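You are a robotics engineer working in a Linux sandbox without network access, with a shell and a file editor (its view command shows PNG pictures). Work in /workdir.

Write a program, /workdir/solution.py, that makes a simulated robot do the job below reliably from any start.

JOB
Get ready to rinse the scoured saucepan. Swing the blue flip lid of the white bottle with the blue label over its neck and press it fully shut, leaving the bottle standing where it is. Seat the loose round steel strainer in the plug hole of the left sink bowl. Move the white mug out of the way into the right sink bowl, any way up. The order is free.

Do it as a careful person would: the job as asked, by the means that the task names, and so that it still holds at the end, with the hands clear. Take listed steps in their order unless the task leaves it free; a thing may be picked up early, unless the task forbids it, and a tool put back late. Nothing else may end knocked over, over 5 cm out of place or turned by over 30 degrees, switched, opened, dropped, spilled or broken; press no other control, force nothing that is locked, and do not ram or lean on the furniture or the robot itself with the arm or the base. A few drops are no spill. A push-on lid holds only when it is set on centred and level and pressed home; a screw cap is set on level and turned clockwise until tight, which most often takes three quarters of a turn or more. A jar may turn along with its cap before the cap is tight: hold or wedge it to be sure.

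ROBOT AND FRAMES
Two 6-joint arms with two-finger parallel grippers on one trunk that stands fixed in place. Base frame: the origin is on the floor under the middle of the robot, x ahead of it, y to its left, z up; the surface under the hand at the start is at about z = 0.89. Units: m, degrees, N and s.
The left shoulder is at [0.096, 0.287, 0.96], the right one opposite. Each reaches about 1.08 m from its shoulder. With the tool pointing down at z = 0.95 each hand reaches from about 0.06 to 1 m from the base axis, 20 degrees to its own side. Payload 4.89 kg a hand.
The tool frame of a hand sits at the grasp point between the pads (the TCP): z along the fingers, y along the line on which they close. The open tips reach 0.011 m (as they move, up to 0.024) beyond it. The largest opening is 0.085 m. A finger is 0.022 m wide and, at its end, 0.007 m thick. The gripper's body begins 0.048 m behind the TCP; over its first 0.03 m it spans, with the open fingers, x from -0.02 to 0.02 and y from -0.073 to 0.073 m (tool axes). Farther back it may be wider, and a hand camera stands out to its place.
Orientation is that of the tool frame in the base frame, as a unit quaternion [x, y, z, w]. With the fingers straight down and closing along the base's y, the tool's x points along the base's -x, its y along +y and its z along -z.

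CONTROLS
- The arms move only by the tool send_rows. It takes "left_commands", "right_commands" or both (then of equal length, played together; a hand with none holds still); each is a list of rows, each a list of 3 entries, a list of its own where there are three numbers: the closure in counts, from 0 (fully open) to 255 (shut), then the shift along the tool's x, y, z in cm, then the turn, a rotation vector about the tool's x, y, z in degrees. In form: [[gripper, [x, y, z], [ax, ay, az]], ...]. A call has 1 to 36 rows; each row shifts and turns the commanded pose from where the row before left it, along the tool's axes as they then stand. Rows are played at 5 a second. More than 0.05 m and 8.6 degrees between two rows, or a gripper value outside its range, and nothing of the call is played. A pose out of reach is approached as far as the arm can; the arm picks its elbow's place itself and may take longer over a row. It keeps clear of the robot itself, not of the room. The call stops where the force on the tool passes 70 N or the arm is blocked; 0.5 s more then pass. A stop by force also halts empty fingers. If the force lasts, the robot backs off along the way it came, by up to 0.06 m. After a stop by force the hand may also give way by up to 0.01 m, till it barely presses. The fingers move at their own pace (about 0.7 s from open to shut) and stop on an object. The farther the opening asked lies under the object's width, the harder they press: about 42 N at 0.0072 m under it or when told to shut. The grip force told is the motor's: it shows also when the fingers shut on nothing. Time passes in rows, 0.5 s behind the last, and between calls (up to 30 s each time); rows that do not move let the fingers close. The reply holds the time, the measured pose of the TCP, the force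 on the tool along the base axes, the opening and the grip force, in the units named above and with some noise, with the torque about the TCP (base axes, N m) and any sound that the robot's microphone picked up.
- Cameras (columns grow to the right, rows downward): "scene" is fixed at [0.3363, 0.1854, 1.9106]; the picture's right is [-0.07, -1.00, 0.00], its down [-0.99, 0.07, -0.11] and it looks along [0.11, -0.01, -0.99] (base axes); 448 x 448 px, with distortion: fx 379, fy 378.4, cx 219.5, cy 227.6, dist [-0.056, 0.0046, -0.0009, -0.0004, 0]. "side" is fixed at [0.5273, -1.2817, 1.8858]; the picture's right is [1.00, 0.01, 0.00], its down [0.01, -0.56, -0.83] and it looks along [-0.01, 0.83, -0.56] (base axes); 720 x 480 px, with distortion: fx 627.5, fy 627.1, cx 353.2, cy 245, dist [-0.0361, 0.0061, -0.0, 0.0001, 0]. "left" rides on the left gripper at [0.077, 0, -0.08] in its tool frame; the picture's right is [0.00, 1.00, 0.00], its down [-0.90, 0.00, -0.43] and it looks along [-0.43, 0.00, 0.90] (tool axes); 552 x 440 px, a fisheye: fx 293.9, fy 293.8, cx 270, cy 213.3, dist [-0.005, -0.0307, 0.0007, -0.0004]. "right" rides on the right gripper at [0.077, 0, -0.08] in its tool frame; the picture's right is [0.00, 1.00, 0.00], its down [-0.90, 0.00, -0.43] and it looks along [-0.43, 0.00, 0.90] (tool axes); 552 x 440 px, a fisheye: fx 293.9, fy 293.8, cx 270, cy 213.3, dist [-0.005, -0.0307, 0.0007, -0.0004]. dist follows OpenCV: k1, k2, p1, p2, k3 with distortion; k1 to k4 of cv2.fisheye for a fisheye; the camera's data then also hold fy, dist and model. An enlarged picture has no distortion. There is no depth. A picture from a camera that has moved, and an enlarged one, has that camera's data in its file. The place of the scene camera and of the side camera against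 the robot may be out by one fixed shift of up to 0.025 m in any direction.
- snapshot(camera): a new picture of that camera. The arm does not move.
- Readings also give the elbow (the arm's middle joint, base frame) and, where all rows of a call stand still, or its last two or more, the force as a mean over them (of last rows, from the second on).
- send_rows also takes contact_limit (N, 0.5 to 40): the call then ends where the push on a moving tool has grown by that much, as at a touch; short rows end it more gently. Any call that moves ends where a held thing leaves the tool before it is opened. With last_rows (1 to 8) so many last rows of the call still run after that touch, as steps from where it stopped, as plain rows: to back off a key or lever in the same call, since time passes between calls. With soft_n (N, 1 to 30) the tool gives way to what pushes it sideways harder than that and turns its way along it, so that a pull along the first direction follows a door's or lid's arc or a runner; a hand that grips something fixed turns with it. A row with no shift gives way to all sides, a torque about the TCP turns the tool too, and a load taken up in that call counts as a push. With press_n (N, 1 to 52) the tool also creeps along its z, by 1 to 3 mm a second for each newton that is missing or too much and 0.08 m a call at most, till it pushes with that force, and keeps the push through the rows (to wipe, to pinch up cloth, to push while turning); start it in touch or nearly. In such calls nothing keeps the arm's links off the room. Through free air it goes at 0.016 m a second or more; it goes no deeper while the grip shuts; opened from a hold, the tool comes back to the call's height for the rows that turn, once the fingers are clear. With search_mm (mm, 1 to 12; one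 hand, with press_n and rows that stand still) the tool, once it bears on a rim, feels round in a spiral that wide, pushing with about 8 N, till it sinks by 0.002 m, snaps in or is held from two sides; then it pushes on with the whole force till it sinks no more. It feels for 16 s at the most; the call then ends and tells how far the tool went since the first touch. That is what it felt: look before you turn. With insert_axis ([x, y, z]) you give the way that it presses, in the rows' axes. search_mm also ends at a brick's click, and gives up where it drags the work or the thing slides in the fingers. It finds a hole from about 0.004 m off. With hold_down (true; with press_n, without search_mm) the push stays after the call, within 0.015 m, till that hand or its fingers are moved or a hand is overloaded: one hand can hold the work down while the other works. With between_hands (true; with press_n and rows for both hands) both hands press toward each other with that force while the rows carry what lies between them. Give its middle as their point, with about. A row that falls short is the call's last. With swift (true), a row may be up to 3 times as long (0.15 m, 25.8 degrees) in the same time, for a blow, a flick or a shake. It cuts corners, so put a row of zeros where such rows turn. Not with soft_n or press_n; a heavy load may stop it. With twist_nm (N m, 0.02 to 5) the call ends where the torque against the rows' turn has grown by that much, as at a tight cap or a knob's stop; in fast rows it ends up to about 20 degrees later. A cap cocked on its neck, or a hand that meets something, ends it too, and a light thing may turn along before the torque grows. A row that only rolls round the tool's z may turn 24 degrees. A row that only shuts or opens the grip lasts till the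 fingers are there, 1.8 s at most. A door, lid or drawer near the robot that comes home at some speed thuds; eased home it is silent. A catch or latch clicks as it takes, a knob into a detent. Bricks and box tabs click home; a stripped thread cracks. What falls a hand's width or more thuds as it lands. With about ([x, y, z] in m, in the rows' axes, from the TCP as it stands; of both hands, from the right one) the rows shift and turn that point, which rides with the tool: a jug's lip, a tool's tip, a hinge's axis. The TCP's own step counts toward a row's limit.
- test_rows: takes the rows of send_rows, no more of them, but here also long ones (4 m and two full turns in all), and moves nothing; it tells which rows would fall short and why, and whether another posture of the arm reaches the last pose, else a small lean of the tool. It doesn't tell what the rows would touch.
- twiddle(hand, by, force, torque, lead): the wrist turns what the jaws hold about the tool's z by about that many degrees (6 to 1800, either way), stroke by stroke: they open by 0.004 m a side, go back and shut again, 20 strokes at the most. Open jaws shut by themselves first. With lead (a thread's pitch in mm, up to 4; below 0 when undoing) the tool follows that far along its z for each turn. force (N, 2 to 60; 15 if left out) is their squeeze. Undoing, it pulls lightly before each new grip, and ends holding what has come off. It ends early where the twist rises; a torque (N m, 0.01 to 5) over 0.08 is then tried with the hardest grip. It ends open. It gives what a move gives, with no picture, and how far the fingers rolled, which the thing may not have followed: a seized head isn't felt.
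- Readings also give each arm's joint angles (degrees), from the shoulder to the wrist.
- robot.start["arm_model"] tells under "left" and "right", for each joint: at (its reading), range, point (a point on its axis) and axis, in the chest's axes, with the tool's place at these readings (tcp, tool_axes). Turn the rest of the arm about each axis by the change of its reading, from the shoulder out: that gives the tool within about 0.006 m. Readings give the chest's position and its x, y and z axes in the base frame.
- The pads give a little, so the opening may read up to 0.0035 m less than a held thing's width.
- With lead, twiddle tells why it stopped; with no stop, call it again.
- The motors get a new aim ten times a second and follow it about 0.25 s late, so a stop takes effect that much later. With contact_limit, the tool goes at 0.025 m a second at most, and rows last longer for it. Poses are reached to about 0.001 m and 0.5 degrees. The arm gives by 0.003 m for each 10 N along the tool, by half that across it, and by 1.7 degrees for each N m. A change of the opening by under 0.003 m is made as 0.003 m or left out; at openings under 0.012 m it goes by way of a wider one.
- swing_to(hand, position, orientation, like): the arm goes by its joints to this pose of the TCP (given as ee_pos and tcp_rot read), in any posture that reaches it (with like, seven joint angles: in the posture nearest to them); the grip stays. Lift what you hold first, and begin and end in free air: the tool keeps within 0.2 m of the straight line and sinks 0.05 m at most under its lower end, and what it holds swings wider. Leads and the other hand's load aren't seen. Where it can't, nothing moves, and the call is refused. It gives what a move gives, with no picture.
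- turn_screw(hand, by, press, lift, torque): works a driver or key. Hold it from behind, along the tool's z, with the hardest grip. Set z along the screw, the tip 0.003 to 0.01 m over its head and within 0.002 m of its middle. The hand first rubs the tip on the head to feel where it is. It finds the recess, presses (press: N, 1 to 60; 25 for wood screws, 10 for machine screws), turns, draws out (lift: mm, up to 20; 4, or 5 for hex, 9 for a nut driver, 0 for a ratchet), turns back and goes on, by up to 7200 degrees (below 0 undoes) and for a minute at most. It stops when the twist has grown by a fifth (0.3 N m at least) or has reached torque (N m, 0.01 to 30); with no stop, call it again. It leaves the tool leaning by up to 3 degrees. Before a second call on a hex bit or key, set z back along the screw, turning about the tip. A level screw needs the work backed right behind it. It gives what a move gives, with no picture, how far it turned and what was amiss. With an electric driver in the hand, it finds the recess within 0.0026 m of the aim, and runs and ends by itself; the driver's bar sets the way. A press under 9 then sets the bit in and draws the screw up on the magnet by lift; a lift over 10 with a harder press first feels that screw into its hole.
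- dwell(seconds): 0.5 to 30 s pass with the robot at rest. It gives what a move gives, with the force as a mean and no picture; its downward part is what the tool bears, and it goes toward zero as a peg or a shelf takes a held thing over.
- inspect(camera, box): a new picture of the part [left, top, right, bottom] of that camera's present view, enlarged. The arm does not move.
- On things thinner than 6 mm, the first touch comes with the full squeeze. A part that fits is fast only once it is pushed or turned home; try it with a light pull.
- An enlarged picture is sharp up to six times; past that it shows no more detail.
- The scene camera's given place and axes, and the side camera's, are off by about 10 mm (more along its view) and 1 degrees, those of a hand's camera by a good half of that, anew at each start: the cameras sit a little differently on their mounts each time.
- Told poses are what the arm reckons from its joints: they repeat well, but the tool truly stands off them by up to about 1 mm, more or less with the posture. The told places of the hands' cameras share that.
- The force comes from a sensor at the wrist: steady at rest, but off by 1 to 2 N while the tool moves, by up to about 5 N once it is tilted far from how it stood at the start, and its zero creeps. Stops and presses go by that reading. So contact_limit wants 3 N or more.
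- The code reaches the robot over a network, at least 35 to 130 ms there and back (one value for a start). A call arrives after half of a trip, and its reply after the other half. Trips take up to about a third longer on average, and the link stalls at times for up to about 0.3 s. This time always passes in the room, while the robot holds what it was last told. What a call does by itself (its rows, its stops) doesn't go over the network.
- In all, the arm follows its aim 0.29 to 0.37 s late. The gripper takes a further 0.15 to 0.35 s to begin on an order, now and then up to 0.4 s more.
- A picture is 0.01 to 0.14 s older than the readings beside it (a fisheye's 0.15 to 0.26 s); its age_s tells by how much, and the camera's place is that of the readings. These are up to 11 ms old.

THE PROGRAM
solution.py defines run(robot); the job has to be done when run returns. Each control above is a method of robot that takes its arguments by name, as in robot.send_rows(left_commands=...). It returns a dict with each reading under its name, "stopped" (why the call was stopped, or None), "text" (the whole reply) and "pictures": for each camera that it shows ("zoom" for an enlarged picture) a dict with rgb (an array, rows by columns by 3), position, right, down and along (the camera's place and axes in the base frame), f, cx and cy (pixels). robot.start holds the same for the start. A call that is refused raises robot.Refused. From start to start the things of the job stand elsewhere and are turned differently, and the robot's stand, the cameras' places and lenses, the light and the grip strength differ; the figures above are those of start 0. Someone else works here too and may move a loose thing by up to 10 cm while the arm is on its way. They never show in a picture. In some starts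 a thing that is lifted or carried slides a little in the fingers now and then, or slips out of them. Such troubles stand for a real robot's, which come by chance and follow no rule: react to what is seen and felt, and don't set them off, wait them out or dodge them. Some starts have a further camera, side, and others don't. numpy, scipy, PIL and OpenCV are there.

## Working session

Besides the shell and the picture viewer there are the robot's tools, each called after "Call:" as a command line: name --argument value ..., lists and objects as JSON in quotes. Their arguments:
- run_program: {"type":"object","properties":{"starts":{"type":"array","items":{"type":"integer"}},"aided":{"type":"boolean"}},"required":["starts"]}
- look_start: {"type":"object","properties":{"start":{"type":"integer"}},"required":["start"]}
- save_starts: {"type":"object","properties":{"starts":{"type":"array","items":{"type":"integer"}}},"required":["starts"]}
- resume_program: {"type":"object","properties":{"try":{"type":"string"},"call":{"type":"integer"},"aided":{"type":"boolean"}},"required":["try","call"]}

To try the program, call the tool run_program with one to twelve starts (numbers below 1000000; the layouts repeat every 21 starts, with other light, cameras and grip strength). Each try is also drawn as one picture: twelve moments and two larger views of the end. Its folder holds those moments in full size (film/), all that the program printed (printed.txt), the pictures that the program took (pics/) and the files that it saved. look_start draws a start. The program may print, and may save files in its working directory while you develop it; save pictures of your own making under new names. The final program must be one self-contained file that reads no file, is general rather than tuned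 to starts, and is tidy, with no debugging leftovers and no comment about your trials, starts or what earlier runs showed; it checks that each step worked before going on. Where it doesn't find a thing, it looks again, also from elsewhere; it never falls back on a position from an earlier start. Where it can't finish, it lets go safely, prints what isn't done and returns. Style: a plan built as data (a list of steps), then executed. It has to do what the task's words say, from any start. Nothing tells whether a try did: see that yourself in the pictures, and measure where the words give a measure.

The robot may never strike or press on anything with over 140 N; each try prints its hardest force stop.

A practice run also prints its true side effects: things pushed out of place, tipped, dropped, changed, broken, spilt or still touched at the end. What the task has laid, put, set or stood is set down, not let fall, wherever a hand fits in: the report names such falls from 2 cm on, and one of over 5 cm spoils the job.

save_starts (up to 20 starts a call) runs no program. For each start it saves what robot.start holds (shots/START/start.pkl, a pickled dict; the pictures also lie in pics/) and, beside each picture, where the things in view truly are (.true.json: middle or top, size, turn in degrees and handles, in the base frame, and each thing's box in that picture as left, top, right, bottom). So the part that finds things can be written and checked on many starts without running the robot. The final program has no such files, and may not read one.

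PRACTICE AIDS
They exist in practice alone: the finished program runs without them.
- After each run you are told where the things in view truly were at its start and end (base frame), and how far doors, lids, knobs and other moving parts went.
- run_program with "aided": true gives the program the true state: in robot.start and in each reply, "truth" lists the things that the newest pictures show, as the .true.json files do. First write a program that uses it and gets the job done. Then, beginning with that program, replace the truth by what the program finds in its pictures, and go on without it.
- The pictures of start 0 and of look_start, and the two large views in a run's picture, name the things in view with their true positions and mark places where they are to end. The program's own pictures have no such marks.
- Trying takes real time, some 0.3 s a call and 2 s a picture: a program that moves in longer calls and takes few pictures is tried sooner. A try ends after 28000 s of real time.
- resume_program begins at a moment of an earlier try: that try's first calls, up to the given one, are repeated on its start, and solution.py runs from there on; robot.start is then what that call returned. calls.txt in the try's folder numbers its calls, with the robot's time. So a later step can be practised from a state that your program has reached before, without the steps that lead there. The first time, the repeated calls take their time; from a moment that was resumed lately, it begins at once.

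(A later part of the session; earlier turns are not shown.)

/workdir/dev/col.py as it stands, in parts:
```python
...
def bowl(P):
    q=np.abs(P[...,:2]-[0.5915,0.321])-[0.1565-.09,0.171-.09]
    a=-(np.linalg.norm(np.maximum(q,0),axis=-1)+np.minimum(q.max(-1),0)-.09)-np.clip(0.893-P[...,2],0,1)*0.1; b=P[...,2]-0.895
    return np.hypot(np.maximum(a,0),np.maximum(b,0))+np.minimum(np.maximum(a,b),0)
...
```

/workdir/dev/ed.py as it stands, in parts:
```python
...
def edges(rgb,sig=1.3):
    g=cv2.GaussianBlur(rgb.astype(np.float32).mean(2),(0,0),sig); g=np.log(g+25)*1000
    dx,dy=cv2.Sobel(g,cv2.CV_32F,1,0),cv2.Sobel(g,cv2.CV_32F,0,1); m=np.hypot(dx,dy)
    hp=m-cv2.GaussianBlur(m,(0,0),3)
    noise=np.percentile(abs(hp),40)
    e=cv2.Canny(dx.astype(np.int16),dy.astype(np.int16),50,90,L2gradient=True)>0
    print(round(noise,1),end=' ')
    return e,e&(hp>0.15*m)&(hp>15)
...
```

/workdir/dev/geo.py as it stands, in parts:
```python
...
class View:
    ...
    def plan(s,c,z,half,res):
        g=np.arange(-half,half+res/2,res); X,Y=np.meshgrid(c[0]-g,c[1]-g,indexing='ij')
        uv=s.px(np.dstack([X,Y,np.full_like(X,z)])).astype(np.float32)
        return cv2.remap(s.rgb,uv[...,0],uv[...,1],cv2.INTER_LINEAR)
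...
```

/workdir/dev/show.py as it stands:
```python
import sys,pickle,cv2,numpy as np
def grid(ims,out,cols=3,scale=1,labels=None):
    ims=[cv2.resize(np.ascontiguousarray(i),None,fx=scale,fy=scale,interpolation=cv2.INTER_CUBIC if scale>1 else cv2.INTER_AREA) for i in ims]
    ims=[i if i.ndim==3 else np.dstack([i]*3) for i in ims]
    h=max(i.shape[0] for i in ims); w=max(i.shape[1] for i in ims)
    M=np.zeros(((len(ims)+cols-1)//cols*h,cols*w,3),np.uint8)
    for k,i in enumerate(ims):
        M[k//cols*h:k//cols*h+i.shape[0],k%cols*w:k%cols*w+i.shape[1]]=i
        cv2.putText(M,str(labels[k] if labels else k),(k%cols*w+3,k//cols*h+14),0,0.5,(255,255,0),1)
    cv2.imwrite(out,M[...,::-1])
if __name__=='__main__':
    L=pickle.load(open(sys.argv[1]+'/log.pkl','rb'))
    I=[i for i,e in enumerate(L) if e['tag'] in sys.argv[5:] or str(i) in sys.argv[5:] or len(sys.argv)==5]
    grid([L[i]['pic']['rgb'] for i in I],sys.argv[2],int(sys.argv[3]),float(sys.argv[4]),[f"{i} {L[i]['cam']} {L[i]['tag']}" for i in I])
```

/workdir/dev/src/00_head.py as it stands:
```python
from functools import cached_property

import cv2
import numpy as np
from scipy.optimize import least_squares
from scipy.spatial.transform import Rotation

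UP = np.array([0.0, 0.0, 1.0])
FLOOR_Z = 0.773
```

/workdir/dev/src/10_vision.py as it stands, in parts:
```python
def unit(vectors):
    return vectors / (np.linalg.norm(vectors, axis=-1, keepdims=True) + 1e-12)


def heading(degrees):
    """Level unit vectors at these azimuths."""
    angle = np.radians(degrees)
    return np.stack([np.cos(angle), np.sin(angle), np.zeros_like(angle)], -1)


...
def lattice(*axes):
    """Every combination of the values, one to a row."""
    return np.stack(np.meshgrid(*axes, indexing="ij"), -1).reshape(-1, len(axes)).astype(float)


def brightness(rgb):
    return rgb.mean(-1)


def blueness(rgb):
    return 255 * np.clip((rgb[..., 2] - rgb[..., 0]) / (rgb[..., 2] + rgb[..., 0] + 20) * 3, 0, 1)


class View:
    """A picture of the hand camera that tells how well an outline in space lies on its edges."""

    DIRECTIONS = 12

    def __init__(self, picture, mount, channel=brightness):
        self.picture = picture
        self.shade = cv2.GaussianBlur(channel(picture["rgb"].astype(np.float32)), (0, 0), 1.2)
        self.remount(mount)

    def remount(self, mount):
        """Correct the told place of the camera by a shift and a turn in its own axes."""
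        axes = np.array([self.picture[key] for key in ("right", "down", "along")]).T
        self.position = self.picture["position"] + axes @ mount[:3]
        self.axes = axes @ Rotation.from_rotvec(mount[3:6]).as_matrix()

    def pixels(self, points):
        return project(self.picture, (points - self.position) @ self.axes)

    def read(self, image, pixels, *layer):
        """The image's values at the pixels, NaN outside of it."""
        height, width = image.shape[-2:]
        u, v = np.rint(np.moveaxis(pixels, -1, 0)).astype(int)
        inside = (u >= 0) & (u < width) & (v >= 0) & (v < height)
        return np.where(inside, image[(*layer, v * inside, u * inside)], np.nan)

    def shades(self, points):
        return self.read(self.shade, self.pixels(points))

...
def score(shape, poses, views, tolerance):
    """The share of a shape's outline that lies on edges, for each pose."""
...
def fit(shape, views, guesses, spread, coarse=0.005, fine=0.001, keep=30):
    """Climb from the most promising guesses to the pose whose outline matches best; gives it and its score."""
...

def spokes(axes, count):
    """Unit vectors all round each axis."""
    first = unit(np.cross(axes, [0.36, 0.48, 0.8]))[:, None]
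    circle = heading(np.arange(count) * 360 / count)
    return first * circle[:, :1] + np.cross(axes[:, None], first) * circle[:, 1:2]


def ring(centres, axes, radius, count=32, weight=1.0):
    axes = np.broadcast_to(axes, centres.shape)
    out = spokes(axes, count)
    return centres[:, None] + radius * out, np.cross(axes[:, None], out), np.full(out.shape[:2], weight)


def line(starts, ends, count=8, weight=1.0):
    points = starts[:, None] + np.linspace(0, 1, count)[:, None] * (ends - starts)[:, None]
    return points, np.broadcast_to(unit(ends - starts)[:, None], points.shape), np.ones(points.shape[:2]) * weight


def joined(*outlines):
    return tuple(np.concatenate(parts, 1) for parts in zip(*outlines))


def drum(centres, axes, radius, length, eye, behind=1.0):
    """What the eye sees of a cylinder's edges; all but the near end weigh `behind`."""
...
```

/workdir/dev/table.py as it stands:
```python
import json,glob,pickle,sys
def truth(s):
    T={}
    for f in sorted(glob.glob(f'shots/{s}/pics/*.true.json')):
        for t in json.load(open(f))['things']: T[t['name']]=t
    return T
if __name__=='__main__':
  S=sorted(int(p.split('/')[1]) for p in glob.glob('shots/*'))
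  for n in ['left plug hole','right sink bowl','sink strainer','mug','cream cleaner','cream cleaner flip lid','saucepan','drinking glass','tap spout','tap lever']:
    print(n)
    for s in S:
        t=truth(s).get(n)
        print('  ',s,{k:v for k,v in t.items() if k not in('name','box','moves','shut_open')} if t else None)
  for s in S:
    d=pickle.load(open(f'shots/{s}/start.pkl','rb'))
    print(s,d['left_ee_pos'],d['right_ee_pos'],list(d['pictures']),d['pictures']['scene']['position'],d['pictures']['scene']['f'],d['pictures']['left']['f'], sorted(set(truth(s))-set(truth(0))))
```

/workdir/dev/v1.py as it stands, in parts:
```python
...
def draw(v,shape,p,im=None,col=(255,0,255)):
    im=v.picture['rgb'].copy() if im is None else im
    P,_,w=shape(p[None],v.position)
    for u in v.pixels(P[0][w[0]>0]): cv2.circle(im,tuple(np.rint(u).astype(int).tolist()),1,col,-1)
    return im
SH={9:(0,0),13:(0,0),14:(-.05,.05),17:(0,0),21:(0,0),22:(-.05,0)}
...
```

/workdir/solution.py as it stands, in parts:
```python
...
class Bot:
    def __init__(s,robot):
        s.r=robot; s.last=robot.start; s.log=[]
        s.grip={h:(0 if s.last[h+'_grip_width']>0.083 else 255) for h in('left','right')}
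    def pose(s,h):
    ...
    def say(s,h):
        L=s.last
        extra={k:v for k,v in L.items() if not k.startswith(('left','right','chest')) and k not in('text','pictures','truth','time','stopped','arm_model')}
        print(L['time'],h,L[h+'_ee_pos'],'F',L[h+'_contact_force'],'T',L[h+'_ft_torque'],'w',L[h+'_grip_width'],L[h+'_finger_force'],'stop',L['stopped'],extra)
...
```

View /workdir/dev/a.png

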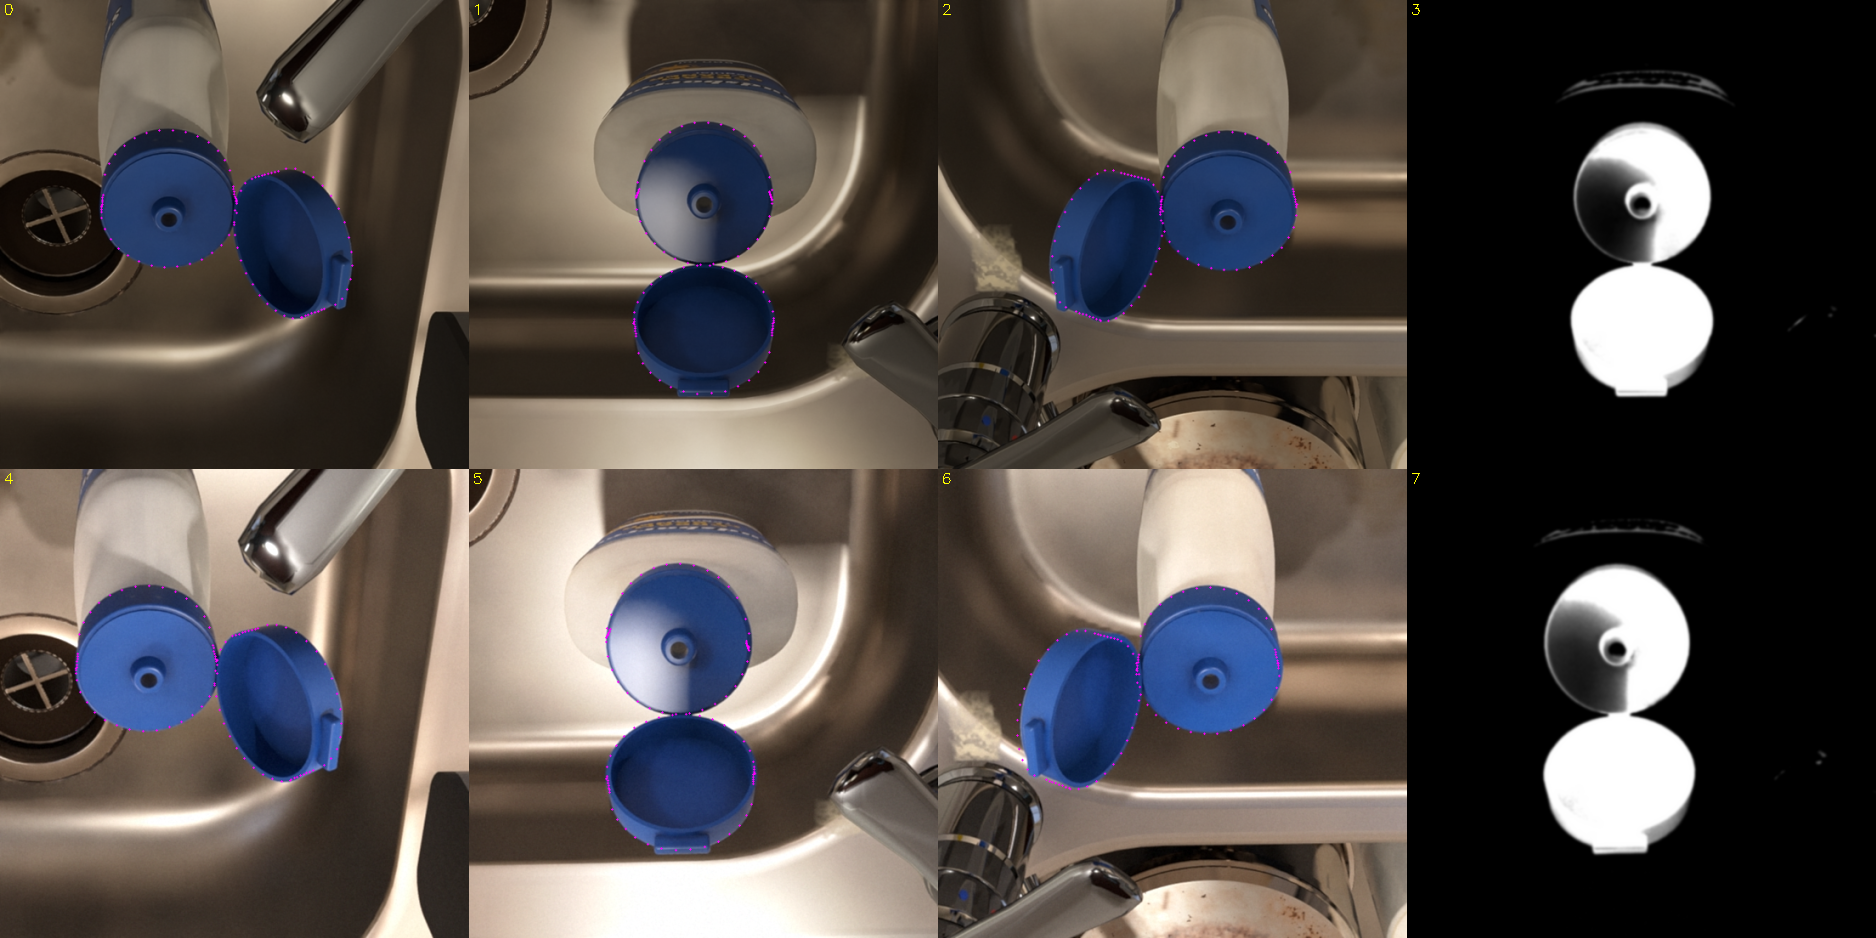

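```bash
cd /workdir && cat > dev/v4.py <<'E'
from v1 import *
from table import truth
M=pickle.load(open('dev/M.pkl','rb'))
def at(p,z): return np.c_[p[:,:2],np.broadcast_to(z,len(p))]
def pan(p,eye): return ring(at(p,p[:,2]),UP,p[:,3,None,None],48)
def panh(p,eye):
    o=heading(p[:,2]); sd=heading(p[:,2]+90)
    return joined(*(line(at(p,p[:,3])+o*0.115+w*sd*p[:,5:6],at(p,p[:,4])+o*0.215+w*sd*p[:,6:7],12) for w in(1,-1)))
def glass(p,eye): return joined(ring(at(p,p[:,2]),UP,p[:,3,None,None]),ring(at(p,0.774),UP,p[:,4,None,None]))
def glass2(p,eye): return joined(ring(at(p,.883),UP,.0255),ring(at(p,0.774),UP,.0275),drum(at(p,.829),UP,.0285,.112,eye))
def mug(p,eye): return drum(p[:,:3],UP,0.0336,0.080,eye,0.4)
def mugh(p,eye):
    o=heading(p[:,3]); sd=heading(p[:,3]+90); a=np.radians(np.linspace(-80,80,12))
    P=p[:,None,:3]+o[:,None]*(0.034+p[:,4,None]*np.cos(a))[...,None]+UP*(p[:,5,None]+p[:,6,None]*np.sin(a)+p[:,8,None]*np.cos(a))[...,None]
    T=unit(np.gradient(P,axis=1)); return joined(*((P+w*(sd*p[:,7:8])[:,None],T,np.ones(P.shape[:2])) for w in(1,-1)))
def strainer(p,eye):
    c,ax=p[:,:3],unit(p[:,3:6]); o=spokes(ax,24)
    return joined(ring(c,ax,0.0369,40),(c[:,None]-0.007*ax[:,None]+0.021*o,o,np.full(o.shape[:2],0.6)))
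ims=[]
for s in SH:
    L=pickle.load(open(f'runs/012_start{s}/log.pkl','rb')); sh=np.r_[SH[s],0]; x=M[s]; t=time.time()
    V=[View(e['pic'],x) for e in L]; B=[V[i] for i in(8,10,11,12)]
    gx,gy=np.arange(.45,.73,.005)+sh[0],np.arange(.17,.48,.005)+sh[1]
    p,m=fit(pan,B,lattice(gx,gy,[.862],[.077]),[.003,.003,.002,.001]); print(s,'pan',p[:2]-sh[:2],p[2:],round(m,2),end=' ')
    h,m=fit(panh,B,lattice(p[:1],p[1:2],np.arange(0,360,2),[.816],[.79],[.011],[.009]),[0,0,1,.003,.003,.001,.001]); print(h[2:],round(m,2))
    g,m=fit(glass,B[1:],lattice(gx,gy,[.883],[.026],[.0275]),[.003,.003,.002,.001,.001]); print('   glass',g[:2]-sh[:2],g[2:],round(m,2),end=' ')
    G=lattice(gx,gy); g2,m=fit(glass2,B[1:],G,[.003,.003],fine=0.002); print(g2-sh[:2],round(m,2),'2nd',round(fit(glass2,B[1:],G[np.hypot(*(G-g2).T)>0.03],[.003,.003],fine=0.002)[1],2))
    G=lattice(gx,gy,[.8135]); u,m=fit(mug,B,G,[.003,.003,.002]); print('   mug',u-sh,round(m,2),'2nd',round(fit(mug,B,G[np.linalg.norm(G-u,axis=1)>0.03],[.003,.003,.002])[1],2),end=' ')
    G=lattice(*u[:,None],np.arange(0,360,3),[.032],[0],[.03],[.005],[-.01]); q,m=fit(mugh,B,G,[0,0,0,2,.002,.002,.002,.001,.002],0.003); print(q[3:],round(m,2),score(mugh,G[abs(G[:,3]-102)>20],B,.002).max().round(2))
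    S=np.r_[truth(s)['sink strainer']['centre'][:2],.918]
    G=lattice(np.arange(.29,.45,.005)+sh[0],np.arange(-.2,.56,.005)+sh[1],[.918],[0],[0],[1]); T=[V[9],V[13]]
    r,m=fit(strainer,T,G,[.003,.003,.002,0,0,0]); print('   str',r[:3]-S,round(m,2),'2nd',round(fit(strainer,T,G[np.linalg.norm(G-r,axis=1)>0.05],[.003,.003,.002,0,0,0])[1],2),end=' ')
    r,m=fit(strainer,V[14:],r[None],[.001,.001,.002,.02,.02,0],.002,.0005); print(r[:3]-S,r[3:],round(m,2),round(time.time()-t,1))
    if s in(14,):
        for v in B[1:]:
            im=None
            for f,a in((pan,p),(panh,h),(glass2,g2),(mug,u),(mugh,q)): im=draw(v,f,a,im)
            ims.append(im)
grid(ims,'dev/a.png',3,1.2)
E
python3 dev/v4.py
```

```text
9 pan [0.6365 0.2709] [0.8644 0.0764] 0.8 [134.3625   0.8137   0.7913   0.0105   0.0095] 0.57
   glass [0.6648 0.4182] [0.8847 0.0251 0.0303] 0.57 [0.6633 0.4166] 0.4 2nd 0.15
   mug [0.5129 0.2409 0.8143] 0.72 2nd 0.21 [102.4736   0.0266   0.0002   0.0249   0.0058  -0.013 ] 0.59 0.11
   str [-0.002  -0.0016  0.0028] 0.69 2nd 0.15 [-0.0019 -0.0013  0.0012] [0.0014 0.0333 1.    ] 0.47 4.8
13 pan [0.6347 0.2717] [0.8639 0.0767] 0.82 [134.4413   0.8155   0.7964   0.0104   0.0102] 0.57
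   glass [0.6635 0.4198] [0.8834 0.0248 0.0295] 0.53 [0.6635 0.4192] 0.42 2nd 0.13
   mug [0.5111 0.2416 0.8148] 0.75 2nd 0.23 [102.7986   0.0262   0.001    0.0257   0.0059  -0.0105] 0.61 0.1
   str [-0.0035 -0.0003  0.006 ] 0.69 2nd 0.17 [-0.0018  0.0003 -0.0007] [-0.0161  0.0631  1.    ] 0.49 4.0
14 pan [0.6372 0.2716] [0.863  0.0767] 0.8 [134.3068   0.8124   0.7902   0.0107   0.0095] 0.57
   glass [0.6654 0.4199] [0.8835 0.0253 0.0301] 0.55 [0.6653 0.4203] 0.42 2nd 0.18
   mug [0.5133 0.2415 0.8119] 0.78 2nd 0.24 [102.1499   0.0276   0.0025   0.0242   0.0058  -0.0139] 0.56 0.06
   str [-0.003  -0.0005 -0.0017] 0.68 2nd 0.17 [-0.0021 -0.0014  0.0003] [ 0.0151 -0.0103  1.    ] 0.54 4.1
17 pan [0.6378 0.2707] [0.8639 0.0768] 0.81 [134.0773   0.8107   0.7933   0.0107   0.0099] 0.52
   glass [0.6673 0.4188] [0.8842 0.0252 0.0303] 0.5 [0.6651 0.4171] 0.37 2nd 0.17
   mug [0.514  0.2408 0.8136] 0.68 2nd 0.2 [102.4221   0.0278  -0.0007   0.0249   0.0056  -0.0101] 0.6 0.11
   str [-0.0028 -0.001   0.0006] 0.64 2nd 0.15 [ 0.0005  0.0007 -0.0024] [-0.0476  0.0333  1.    ] 0.46 4.2
21 pan [0.6376 0.2722] [0.8647 0.0766] 0.82 [134.2689   0.8146   0.7939   0.0099   0.0104] 0.63
   glass [0.666  0.4195] [0.8847 0.0252 0.0297] 0.55 [0.666  0.4186] 0.41 2nd 0.17
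   mug [0.5141 0.2422 0.8146] 0.72 2nd 0.19 [102.6102   0.0249   0.0013   0.0248   0.0056  -0.0086] 0.61 0.08
   str [-0.0024 -0.0002  0.0017] 0.64 2nd 0.15 [-0.001  -0.0001  0.0037] [-0.0047 -0.0213  1.    ] 0.5 4.3
22 pan [0.6355 0.2718] [0.8652 0.0764] 0.83 [134.3158   0.8135   0.7947   0.0099   0.0102] 0.62
   glass [0.6639 0.419 ] [0.8873 0.0251 0.0279] 0.56 [0.6646 0.4196] 0.46 2nd 0.16
   mug [0.512  0.2416 0.8155] 0.71 2nd 0.21 [102.7992   0.027   -0.0016   0.0226   0.0058  -0.01  ] 0.62 0.09
   str [-0.0031 -0.      0.0048] 0.65 2nd 0.16 [-0.0023  0.0001  0.0018] [0.0117 0.031  1.    ] 0.47 4.3
```

View /workdir/dev/a.png

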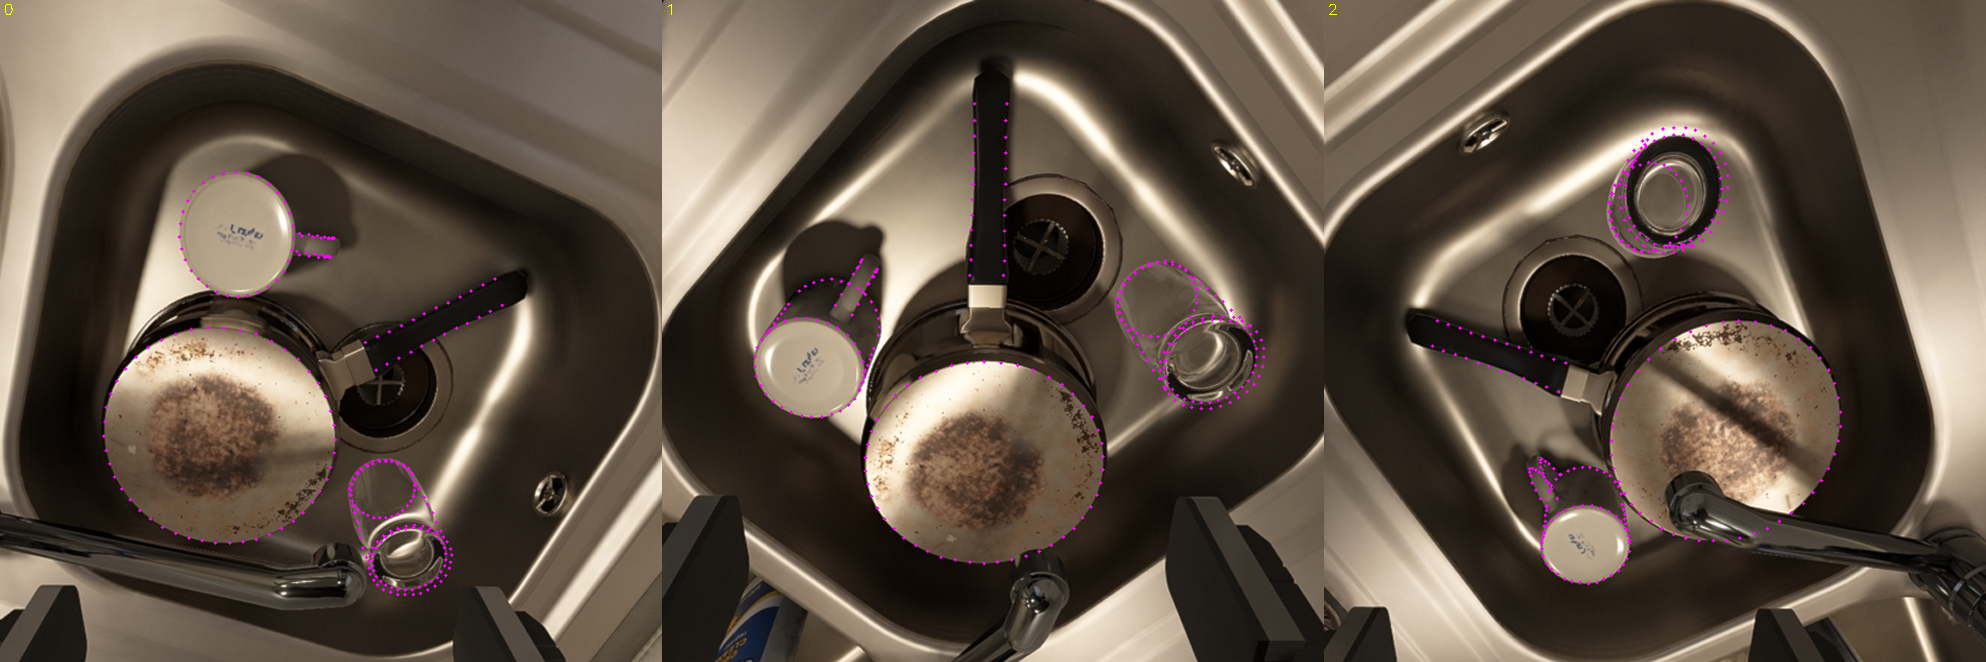

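```bash
cd /workdir && cat > dev/src/00_head.py <<'E'
"""Get the sink ready: shut the bottle's flip lid, move the mug to the right bowl, seat the strainer in the left one.

The left hand does all the work. It finds things by matching their outlines to the edges in several pictures of its
camera, which it first calibrates on a plug hole, and picks grasps and paths by their clearance from what it has found.

Lengths are in metres and angles in degrees. A tool pose is [x, y, z, yaw, lean_x, lean_y]: fingers down, turned by
yaw, with the wrist leaning toward (lean_x, lean_y). A round thing's pose is its centre followed by its axis.
"""
from collections import namedtuple
from functools import cached_property

import cv2
import numpy as np
from scipy.optimize import least_squares
from scipy.spatial.transform import Rotation

UP = np.array([0.0, 0.0, 1.0])
RISE = np.array([0.0, 0.0, 1.0, 0.0, 0.0, 0.0])
FINGERS_DOWN = np.diag([-1.0, 1.0, -1.0])
WIDEST = 0.085
YAW_RANGE = (-150, 125)
TRAVEL_Z = 1.12
SPARE_ARM_REST = np.array([0.33, -0.50, 1.15, 0, 0, 0])
OVERVIEW = np.array([0.45, 0.15, 1.15, 0, 0, 0])
ATTEMPTS = 5

# The sink unit, in its own frame: from the left plug hole, x to the back and y to the left; z is the base's.
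FLOOR_Z, RIM_Z, COUNTER_Z = 0.773, 0.895, 0.900
HOLE_RADIUS, HOLE_SPACING, HOLE_DEPTH = 0.0412, 0.496, 0.024
BOWL_HALF, BOWL_CORNER, BOWL_FILLET = np.array([0.1565, 0.171]), 0.09, 0.02
SIDE_WALL_Y = 0.215
TAP = [((0.149, -0.254, 0.89), (0.149, -0.254, 1.0), 0.026), ((0.149, -0.254, 0.92), (0.020, -0.062, 1.054), 0.012),
       ((0.018, -0.058, 1.008), (0.018, -0.058, 1.056), 0.014), ((0.149, -0.254, 0.99), (0.081, -0.325, 1.01), 0.011)]

# Where to look for things: the middle and half size, the height of the ground, and camera stations (x, y, yaw).
Area = namedtuple("Area", "middle half ground stations")
LEFT_BOWL = Area((0.0075, -0.064), (0.125, 0.14), FLOOR_Z, ((-0.084, -0.15, 20), (-0.114, 0.03, -45), (0.02, 0.03, -120)))
RIGHT_BOWL = Area((0.0075, -0.436), (0.125, 0.14), FLOOR_Z, ((-0.11, -0.34, -40), (-0.12, -0.48, 10), (0.03, -0.54, 100)))
COUNTER = Area((-0.22, -0.08), (0.075, 0.26), COUNTER_Z, ((-0.22, 0.01, -80), (-0.17, -0.2, 100)))

# Sizes of the things.
CAP_RADIUS, CAP_HEIGHT, CAP_TOP_Z = 0.0198, 0.013, FLOOR_Z + 0.205
LID_THICKNESS, LID_REACH, HINGE_RISE = 0.009, 0.0424, 0.002
MUG_RADIUS, MUG_HEIGHT = 0.0338, 0.081
STRAINER_RADIUS, STRAINER_HEIGHT = 0.0369, 0.0185
PAN_TOP_Z, GLASS_TOP_Z = FLOOR_Z + 0.089, FLOOR_Z + 0.112


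class Setback(Exception):
    """Something did not go as expected; the step starts over with a new look."""


# ---------------------------------------------------------------- geometry

def unit(vectors):
    return vectors / (np.linalg.norm(vectors, axis=-1, keepdims=True) + 1e-12)


def heading(degrees):
    """Level unit vectors at these azimuths."""
    angle = np.radians(degrees)
    return np.stack([np.cos(angle), np.sin(angle), np.zeros_like(angle)], -1)


def azimuth(vectors):
    return np.degrees(np.arctan2(vectors[..., 1], vectors[..., 0]))


def tilt(vectors):
    return np.degrees(np.arccos(np.clip(unit(vectors)[..., 2], -1, 1)))


def around(middle, half, step):
    return middle + step * np.arange(-round(half / step), round(half / step) + 1)


def lattice(*values):
    """Every combination of the values, one to a row."""
    return np.stack(np.meshgrid(*values, indexing="ij"), -1).reshape(-1, len(values)).astype(float)


def spokes(axes, count):
    """Unit vectors all round each axis."""
    first = unit(np.cross(axes, [0.36, 0.48, 0.8]))[..., None, :]
    circle = heading(np.arange(count) * 360 / count)
    return first * circle[:, :1] + np.cross(axes[..., None, :], first) * circle[:, 1:2]


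def tipping(axes):
    """The shortest turns that take the vertical to these axes."""
    return Rotation.from_rotvec(unit(np.cross(UP, axes)) * tilt(axes)[..., None], degrees=True).as_matrix()


def turning(yaw):
    return Rotation.from_rotvec(np.asarray(yaw)[..., None] * UP, degrees=True).as_matrix()


def tool_axes(poses):
    lean = Rotation.from_rotvec(poses[..., 4:6] @ [[0, 1, 0], [-1, 0, 0]], degrees=True).as_matrix()
    return lean @ turning(poses[..., 3]) @ FINGERS_DOWN


def tool_pose(point, axes, in_tool=(0, 0, 0)):
    """The poses with these axes that bring a point of the tool to a point in space."""
    wrist = -axes[..., 2]
    yaw = azimuth(np.einsum("...ji,...j", tipping(wrist), -axes[..., 0]))
    return np.concatenate([point - axes @ in_tool, yaw[..., None], unit(wrist[..., :2]) * tilt(wrist)[..., None]], -1)


def at_height(pose, z):
    return pose + (z - pose[..., 2:3]) * RISE


def sampled(waypoints, step, turn):
    """Poses along the waypoints, at most a step and a turn apart."""
    poses = [waypoints[0]]
    for start, end in zip(waypoints, waypoints[1:]):
        change = end - start
        count = max(np.linalg.norm(change[:3]) / step, (abs(change[3]) + np.linalg.norm(change[4:])) / turn)
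        poses += list(np.linspace(start, end, int(count) + 2)[1:])
    return np.array(poses)


E
python3 - <<'E'
s=open('/workdir/dev/src/10_vision.py').read()
s="# ---------------------------------------------------------------- matching outlines to pictures\n\n"+s[s.index('def brightness'):]
a=s.index('def spokes'); b=s.index('def ring'); s=s[:a]+s[b:]
a=s.index('def blueness'); b=s.index('    def pixels')
s=s[:a]+'''def blueness(rgb):
    red, _, blue = np.moveaxis(cv2.GaussianBlur(rgb, (0, 0), 1.2), -1, 0)
    return 100 * (blue - red > 0.14 * (blue + red + 20)).astype(np.float32)


class View:
    """A picture of the hand camera that tells how well an outline in space lies on its edges."""

    DIRECTIONS = 12

    def __init__(self, picture, tool, correction, channel=brightness):
        self.picture, self.tool = picture, tool
        self.shade = cv2.GaussianBlur(channel(picture["rgb"].astype(np.float32)), (0, 0), 1.2)
        self.correct(correction)

    def correct(self, correction):
        """Shift and turn the camera on its mount, then tip the whole tool in the plane of the arm and across it."""
        told = np.array([self.picture[key] for key in ("right", "down", "along")]).T
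        sag = Rotation.from_rotvec(turning(arm_bearing(self.tool)) @ [*correction[6:8], 0]).as_matrix()
        self.position = self.tool[:3] + sag @ (self.picture["position"] + told @ correction[:3] - self.tool[:3])
        self.axes = sag @ told @ Rotation.from_rotvec(correction[3:6]).as_matrix()

'''+s[b:]
open('/workdir/dev/src/10_vision.py','w').write(s+'\n\n')
E
cat > dev/src/20_shapes.py <<'E'
# ---------------------------------------------------------------- outlines of the things

def level(poses, z):
    return np.column_stack([poses[:, :2], np.full(len(poses), z)])


def hole_outline(poses, eye):
    return ring(poses, UP, HOLE_RADIUS, 48)


def hole_pair_outline(poses, eye):
    """Poses are the right hole's x and y and the turn of the sink."""
    right = level(poses, FLOOR_Z)
    return joined(ring(right, UP, HOLE_RADIUS), ring(right + HOLE_SPACING * heading(poses[:, 2] + 90), UP, HOLE_RADIUS))


def pan_outline(poses, eye):
    return ring(level(poses, PAN_TOP_Z), UP, 0.077, 48)


def pan_handle_outline(poses, eye):
    """Poses are the pan's x and y and the azimuth of its handle."""
    out, side = heading(poses[:, 2]), 0.0102 * heading(poses[:, 2] + 90)
    root, end = level(poses, FLOOR_Z + 0.039) + 0.115 * out, level(poses, FLOOR_Z + 0.019) + 0.215 * out
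    return joined(line(root + side, end + side, 12), line(root - side, end - side, 12))


def glass_outline(poses, eye):
    return joined(ring(level(poses, GLASS_TOP_Z - 0.002), UP, 0.0252), ring(level(poses, FLOOR_Z + 0.001), UP, 0.0295))


def lid_axes(poses):
    """The hinge, the way from it along the lid, and the lid's normal.

    Poses are the top of the cap, the azimuth of the hinge from there, and how far the lid is open.
    """
    back, angle = heading(poses[..., 3]), np.radians(poses[..., 4:5])
    hinge = poses[..., :3] + CAP_RADIUS * back + HINGE_RISE * UP
    return hinge, UP * np.sin(angle) - back * np.cos(angle), UP * np.cos(angle) + back * np.sin(angle)


def lid_centre(poses):
    hinge, along, normal = lid_axes(poses)
    return hinge + CAP_RADIUS * along + (LID_THICKNESS / 2 - HINGE_RISE) * normal


def flip_cap_outline(poses, eye):
    """The silhouette of the cap and its lid together."""
    parts = [(poses[:, :3] - CAP_HEIGHT / 2 * UP, np.tile(UP, (len(poses), 1)), CAP_HEIGHT),
             (lid_centre(poses), lid_axes(poses)[2], LID_THICKNESS)]
    points, tangents, weights = joined(*(drum(centres, axes, CAP_RADIUS, length, eye) for centres, axes, length in parts))
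    for centres, axes, length in parts:
        weights = weights * ~pierces(eye, points, centres, axes, CAP_RADIUS - 0.0005, length - 0.001)
    return points, tangents, weights


def pierces(eye, points, centres, axes, radius, length):
    """Whether the lines of sight through the points go through the cylinders."""
    start, ray, axes = (eye - centres)[:, None], points - eye, axes[:, None]
    height, climb = (start * axes).sum(-1), (ray * axes).sum(-1) + 1e-12
    start, ray = start - height[..., None] * axes, ray - climb[..., None] * axes
    ends = np.sort([(way * length / 2 - height) / climb for way in (1, -1)], axis=0)
    nearest = np.clip(-(start * ray).sum(-1) / ((ray * ray).sum(-1) + 1e-12), *ends)
    return np.linalg.norm(start + nearest[..., None] * ray, axis=-1) < radius


def mug_outline(poses, eye):
    return drum(poses[:, :3], unit(poses[:, 3:6]), MUG_RADIUS, MUG_HEIGHT - 0.001, eye, behind=0.5)


def mug_handle_outline(poses, eye):
    """Poses are the mug's centre, its axis toward its base, and the way its handle points."""
    axes, out = unit(poses[:, None, 3:6]), unit(poses[:, None, 6:9])
    cos, sin = heading(np.linspace(-80, 80, 12)).T[:2, :, None]
    bow = poses[:, None, :3] + out * (MUG_RADIUS + 0.028 * cos) + axes * (0.025 * sin - 0.011 * cos)
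    side = 0.0058 * np.cross(axes, out)
    return joined(*((bow + way * side, unit(np.gradient(bow, axis=1)), np.ones(bow.shape[:2])) for way in (1, -1)))


def strainer_outline(poses, eye):
    """The rim and the slots; the centre is in the plane of the rim, at the top of the knob."""
    centres, axes = poses[:, :3], unit(poses[:, 3:6])
    out = spokes(axes, 24)
    slots = (centres - 0.007 * axes)[:, None] + 0.021 * out, out, np.full(out.shape[:2], 0.6)
    return joined(ring(centres, axes, STRAINER_RADIUS, 40), slots)


E
cat > dev/src/30_space.py <<'E'
# ---------------------------------------------------------------- free space

Rod = namedtuple("Rod", "start end radius")


def post(place, top, radius):
    return Rod(np.array([*place[:2], FLOOR_Z - 0.05]), np.array([*place[:2], top]), radius)


def disc(centre, axis, thickness, radius):
    return Rod(centre - axis * thickness / 2, centre + axis * thickness / 2, radius)


def rod_distance(rod, points):
    offsets = points - (rod.start + rod.end) / 2
    along = offsets @ unit(rod.end - rod.start)
    side = np.sqrt(np.maximum(np.einsum("...i,...i", offsets, offsets) - along ** 2, 0)) - rod.radius
    return corner_distance(side, np.abs(along) - np.linalg.norm(rod.end - rod.start) / 2)


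def corner_distance(first, second):
    """The signed distance to a square corner, from the signed distances to its two faces."""
    return np.sqrt(np.maximum(first, 0) ** 2 + np.maximum(second, 0) ** 2) + np.minimum(np.maximum(first, second), 0)


def surface(rods):
    return np.concatenate([centre + rod.radius * spokes(unit(rod.end - rod.start), 24)
                           for rod in rods for centre in np.linspace(rod.start, rod.end, 3)])


def pan_solid(pan):
    out = heading(pan[2])
    handle = Rod([*pan[:2], FLOOR_Z + 0.047] + 0.075 * out, [*pan[:2], FLOOR_Z + 0.014] + 0.232 * out, 0.0125)
    return [post(pan, PAN_TOP_Z, 0.080), post(pan, FLOOR_Z + 0.006, 0.0855), handle]


def bottle_solid(cap):
    across = 0.018 * heading(cap[3] + 90)
    return [post(cap[:3] + across, cap[2] - 0.03, 0.023), post(cap[:3] - across, cap[2] - 0.03, 0.023),
            post(cap, cap[2], 0.023), disc(lid_centre(cap), lid_axes(cap)[2], LID_THICKNESS, 0.023)]


def mug_solid(mug, handle=None):
    centre, axis = mug[:3], unit(mug[3:6])
    body = [disc(centre, axis, MUG_HEIGHT, MUG_RADIUS)]
    return body if handle is None else body + [disc(centre + 0.038 * handle, np.cross(axis, handle), 0.012, 0.033)]


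def strainer_solid(strainer):
    axis = unit(strainer[3:6])
    return [disc(strainer[:3] - 0.001 * axis, axis, 0.002, STRAINER_RADIUS)]


def fingertip_reach(opening):
    return 0.024 - 0.013 * (opening / WIDEST) ** 2


def box_edges(*spans):
    """Points along the edges of a box."""
    points = lattice(*(np.linspace(low, high, int((high - low) / 0.008) + 2) for low, high in spans))
    on_face = np.isclose(points[..., None], spans).any(-1)
    return points[on_face.sum(1) >= 2]


def hand_points(opening):
    """Points on the gripper, its camera and the wrist, in the tool frame."""
    half, tip = opening / 2, fingertip_reach(opening)
    link = np.linspace((half + 0.026, tip - 0.051), (0.058 + 0.1 * half, -0.065 - 0.54 * half), 5)
    finger = np.concatenate([
        box_edges((-0.011, 0.011), (half, half + 0.0075), (tip - 0.0375, tip)),
        box_edges((-0.008, 0.008), (half + 0.008, half + 0.015), (tip - 0.04, tip - 0.007)),
        box_edges((-0.0195, 0.0195), (half, half + 0.015), (tip - 0.06, tip - 0.04)),
        *(box_edges((-0.014, 0.014), (y - 0.001, y + 0.0065), (z - 0.003, z + 0.004)) for y, z in link)])
    wrist = [0.039 * spokes(UP, 20) + z * UP for z in np.arange(-0.28, -0.09, 0.02)]
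    return np.concatenate([finger, finger * [1, -1, 1], *wrist, box_edges((-0.02, 0.02), (-0.035, 0.035), (-0.1, -0.048)),
                           box_edges((-0.057, -0.033), (-0.03, 0.03), (-0.12, -0.084)),
                           box_edges((0.064, 0.1), (-0.014, 0.014), (-0.114, -0.083))])


def arm_bearing(wrists):
    """The azimuth of the plane in which the left arm works when its wrist is at these places."""
    reach = wrists[..., :2] - [0.06, 0.42]
    return azimuth(reach) + np.degrees(np.arcsin(np.minimum(0.1333 / np.linalg.norm(reach, axis=-1), 1)))


def outer_wrist(poses):
    """The middle of the left arm's first wrist housing at its outer end, which comes nearest to the side wall."""
    fingers = tool_axes(poses)[..., 2]
    wrist = poses[..., :3] - 0.242 * fingers
    outward = heading(arm_bearing(wrist) + 90)
    return wrist - 0.1 * unit(np.cross(fingers, outward)) + 0.147 * outward


class Sink:
    """Where the sink unit is, and the solids of the things that were found in and around it."""

    def __init__(self, right_hole, turn):
        self.solids = {}
        self.anchor(right_hole, right_hole + HOLE_SPACING * heading(turn + 90))

    def anchor(self, right_hole, left_hole):
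        self.right_hole, self.left_hole = right_hole, left_hole
        self.turn = azimuth(left_hole - right_hole) - 90
        self.solids["tap"] = [Rod(self.place(start), self.place(end), radius) for start, end, radius in TAP]

    def place(self, local):
        return local @ turning(self.turn).T + self.left_hole * [1, 1, 0]

    def local(self, points):
        return (points - self.left_hole * [1, 1, 0]) @ turning(self.turn)

    def inside(self, bowl, points):
        """How far the points are within a bowl's rim, seen from above."""
        offsets = np.abs(self.local(points)[..., :2] - bowl.middle) - (BOWL_HALF - BOWL_CORNER)
        return BOWL_CORNER - corner_distance(offsets[..., 0], offsets[..., 1])

    def distance(self, points, without=None):
        z = points[..., 2]
        wall = np.maximum(self.inside(LEFT_BOWL, points), self.inside(RIGHT_BOWL, points)) - 0.1 * np.maximum(RIM_Z - z, 0)
        hollow = BOWL_FILLET - corner_distance(BOWL_FILLET - wall, BOWL_FILLET - (z - FLOOR_Z))
        nearest = corner_distance(hollow, z - RIM_Z)
        for name, rods in self.solids.items():
            for rod in rods[name == without:]:
                nearest = np.minimum(nearest, rod_distance(rod, points))
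        return nearest

    def clearance(self, poses, body, without=None):
        """For each tool pose, the least gap round the body's points and the wrist; one thing's main solid may be left out."""
        flat = poses.reshape(-1, 6)
        gaps = np.concatenate([self.distance(part[:, None, :3] + body @ tool_axes(part).swapaxes(1, 2), without).min(1)
                               for part in np.array_split(flat, len(flat) // 50 + 1)])
        return np.minimum(gaps, SIDE_WALL_Y - 0.045 - self.local(outer_wrist(flat))[:, 1]).reshape(poses.shape[:-1])

    def way_out(self, pose, body, top, without=None):
        """The clearest way up from a low pose, with a sidestep if something overhangs it; gives it and its clearance."""
        options = np.vstack([np.zeros(3), lattice([0.009, 0.018, 0.03, 0.045], np.arange(0, 360, 22.5), [0, 265])])
        aside = options[:, :1] * heading(options[:, 1])
        sidesteps = np.column_stack([aside, np.zeros(len(aside)), -options[:, 2:] * aside[:, :2]])
        rises = np.r_[0.015, 0.018, 0.023, np.linspace(0.029, max(top - pose[2], 0.04), 10)]
        shares = np.r_[0, 0.4, 0.8, np.ones(10)]
        ways = pose + rises[:, None] * RISE + shares[:, None] * sidesteps[:, None]
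        gaps = np.minimum(self.clearance(ways, body, without), 0.012)
        best = np.argmax(gaps.min(1) + gaps.mean(1) - 0.1 * options[:, 0])
        return list(ways[best, [0, 1, 2, 3, -1]]), gaps[best].min()


E
cat > dev/src/40_arm.py <<'E'
# ---------------------------------------------------------------- the arm and its camera

class Arm:
    def __init__(self, robot, side):
        self.robot, self.side, self.reply = robot, side, robot.start
        self.opening = min(self.reading("grip_width"), WIDEST)

    def reading(self, name):
        return self.reply[f"{self.side}_{name}"]

    @property
    def pose(self):
        return tool_pose(np.array(self.reading("ee_pos")), Rotation.from_quat(self.reading("tcp_rot")).as_matrix())

    def row(self, shift=(0, 0, 0), turn=(0, 0, 0)):
        return [round(255 * (1 - self.opening / WIDEST)), [float(v) * 100 for v in shift], [float(v) for v in turn]]

    def rows(self, waypoints, step, turn):
        poses = sampled([self.pose, *waypoints], step, turn)
        axes = tool_axes(poses)
        shifts = np.einsum("nji,nj->ni", axes[:-1], np.diff(poses[:, :3], axis=0))
        turns = Rotation.from_matrix(axes[:-1].swapaxes(1, 2) @ axes[1:]).as_rotvec(degrees=True)
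        return [self.row(*pair) for pair in zip(shifts, turns)]

    def send(self, rows, **options):
        """Play the rows; gives why they were stopped, if they were."""
        for first in range(0, len(rows), 36):
            self.reply = self.robot.send_rows(**{f"{self.side}_commands": rows[first:first + 36]}, **options)
            if self.reply["stopped"]:
                break
        return self.reply["stopped"]

    def reaches(self, *waypoints):
        reply = self.robot.test_rows(**{f"{self.side}_commands": self.rows(waypoints, 0.15, 45)})
        return "fall short" not in reply["text"]

    def go(self, *waypoints, step=0.03):
        stopped = self.send(self.rows(waypoints, step, 7))
        if stopped or np.linalg.norm(self.pose[:3] - waypoints[-1][:3]) > 0.008:
            raise Setback(stopped or "the arm fell short of its aim")

    def feel(self, *waypoints, step=0.002, force=3.5):
        """Move slowly along the waypoints; true if something is in the way, felt twice at the same place."""
        remaining, touched = list(waypoints), None
        for _ in range(6):
            corners = [self.pose, *remaining]
            stopped = self.send(self.rows(remaining, step, 2), contact_limit=force)
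            if not stopped:
                return False
            if "as much as was asked" not in stopped:
                raise Setback(stopped)
            if touched is not None and np.linalg.norm(self.pose[:3] - touched) < 0.002:
                break
            touched = self.pose[:3]
            legs = [np.linalg.norm(np.linspace(a, b)[:, :3] - touched, axis=1).min() for a, b in zip(corners, remaining)]
            remaining = remaining[int(np.argmin(legs)):]
        return True

    def press(self, force):
        """Push along the fingers; true if something clicked."""
        stopped = self.send([self.row()] * 5, press_n=force)
        if stopped:
            raise Setback(stopped)
        return "click" in str(self.reply.get("heard"))

    def back_off(self, distance):
        self.send([self.row((0, 0, -distance / 4))] * 4)

    def jaws(self, opening):
        if abs(opening - self.opening) > 0.001:
            self.opening = opening
            self.send([self.row()] * 3)
        return self.reading("grip_width")


class Camera:
    def __init__(self, arm):
        self.arm, self.correction, self.whole = arm, np.zeros(8), None

    def station(self, place, yaw):
        """The upright tool pose that has the camera over a place, whose z is the tool's height."""
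        yaw = np.clip((yaw + 180) % 360 - 180, *YAW_RANGE)
        return np.r_[place + 0.077 * heading(yaw), yaw, 0, 0]

    def view(self, target=None, radius=None, channel=brightness):
        """A picture from where the hand is: the whole view, or enlarged to a ball round a target."""
        robot, side = self.arm.robot, self.arm.side
        self.arm.reply = robot.dwell(seconds=0.5)
        tool = self.arm.pose
        if target is None:
            self.whole = View(robot.snapshot(camera=side)["pictures"][side], tool, self.correction, channel)
            return self.whole
        whole = self.whole
        whole.correct(self.correction)
        alike = whole.tool[:3] + tool_axes(whole.tool) @ tool_axes(tool).T @ (target - tool[:3])
        size = np.array(whole.shade.shape[::-1])
        half = min(whole.picture["f"] * np.arctan(radius / np.linalg.norm(alike - whole.position)), size.min() / 2 - 1)
        middle = np.clip(whole.pixels(alike), half, size - half - 1)
        box = [int(v) for v in (*(middle - half), *(middle + half))]
        return View(robot.inspect(camera=side, box=box)["pictures"]["zoom"], tool, self.correction, channel)

    def calibrate(self, sightings, hole):
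        """Find the correction under which all sightings of a hole, in the camera's axes, agree; gives the hole's place."""
        def misfit(values):
            errors = [values[:8] / np.repeat([0.008, 0.012, 0.004], [3, 3, 2])]
            for view, seen in sightings:
                view.correct(values[:8])
                error = (np.r_[values[8:], FLOOR_Z] - view.position) @ view.axes - seen
                distance = np.linalg.norm(seen)
                error -= (1 - 2 * HOLE_RADIUS / distance) * (error @ seen) * seen / distance ** 2
                errors.append(error / (0.00015 + 0.0004 * distance))
            return np.concatenate(errors)

        result = least_squares(misfit, np.r_[self.correction, hole[:2]], x_scale=0.001)
        if np.abs(result.fun[8:]).max() > 8:
            raise Setback("the views of the plug hole disagree")
        self.correction = result.x[:8]
        return np.r_[result.x[8:], FLOOR_Z]


E
cat > dev/src/50_job.py <<'E'
# ---------------------------------------------------------------- the job

Load = namedtuple("Load", "points release way_back")


class Job:
    def __init__(self, robot):
        self.arm, self.spare_arm = Arm(robot, "left"), Arm(robot, "right")
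        self.camera = Camera(self.arm)
        self.sink = None
        self.load = None
        self.way_up = []
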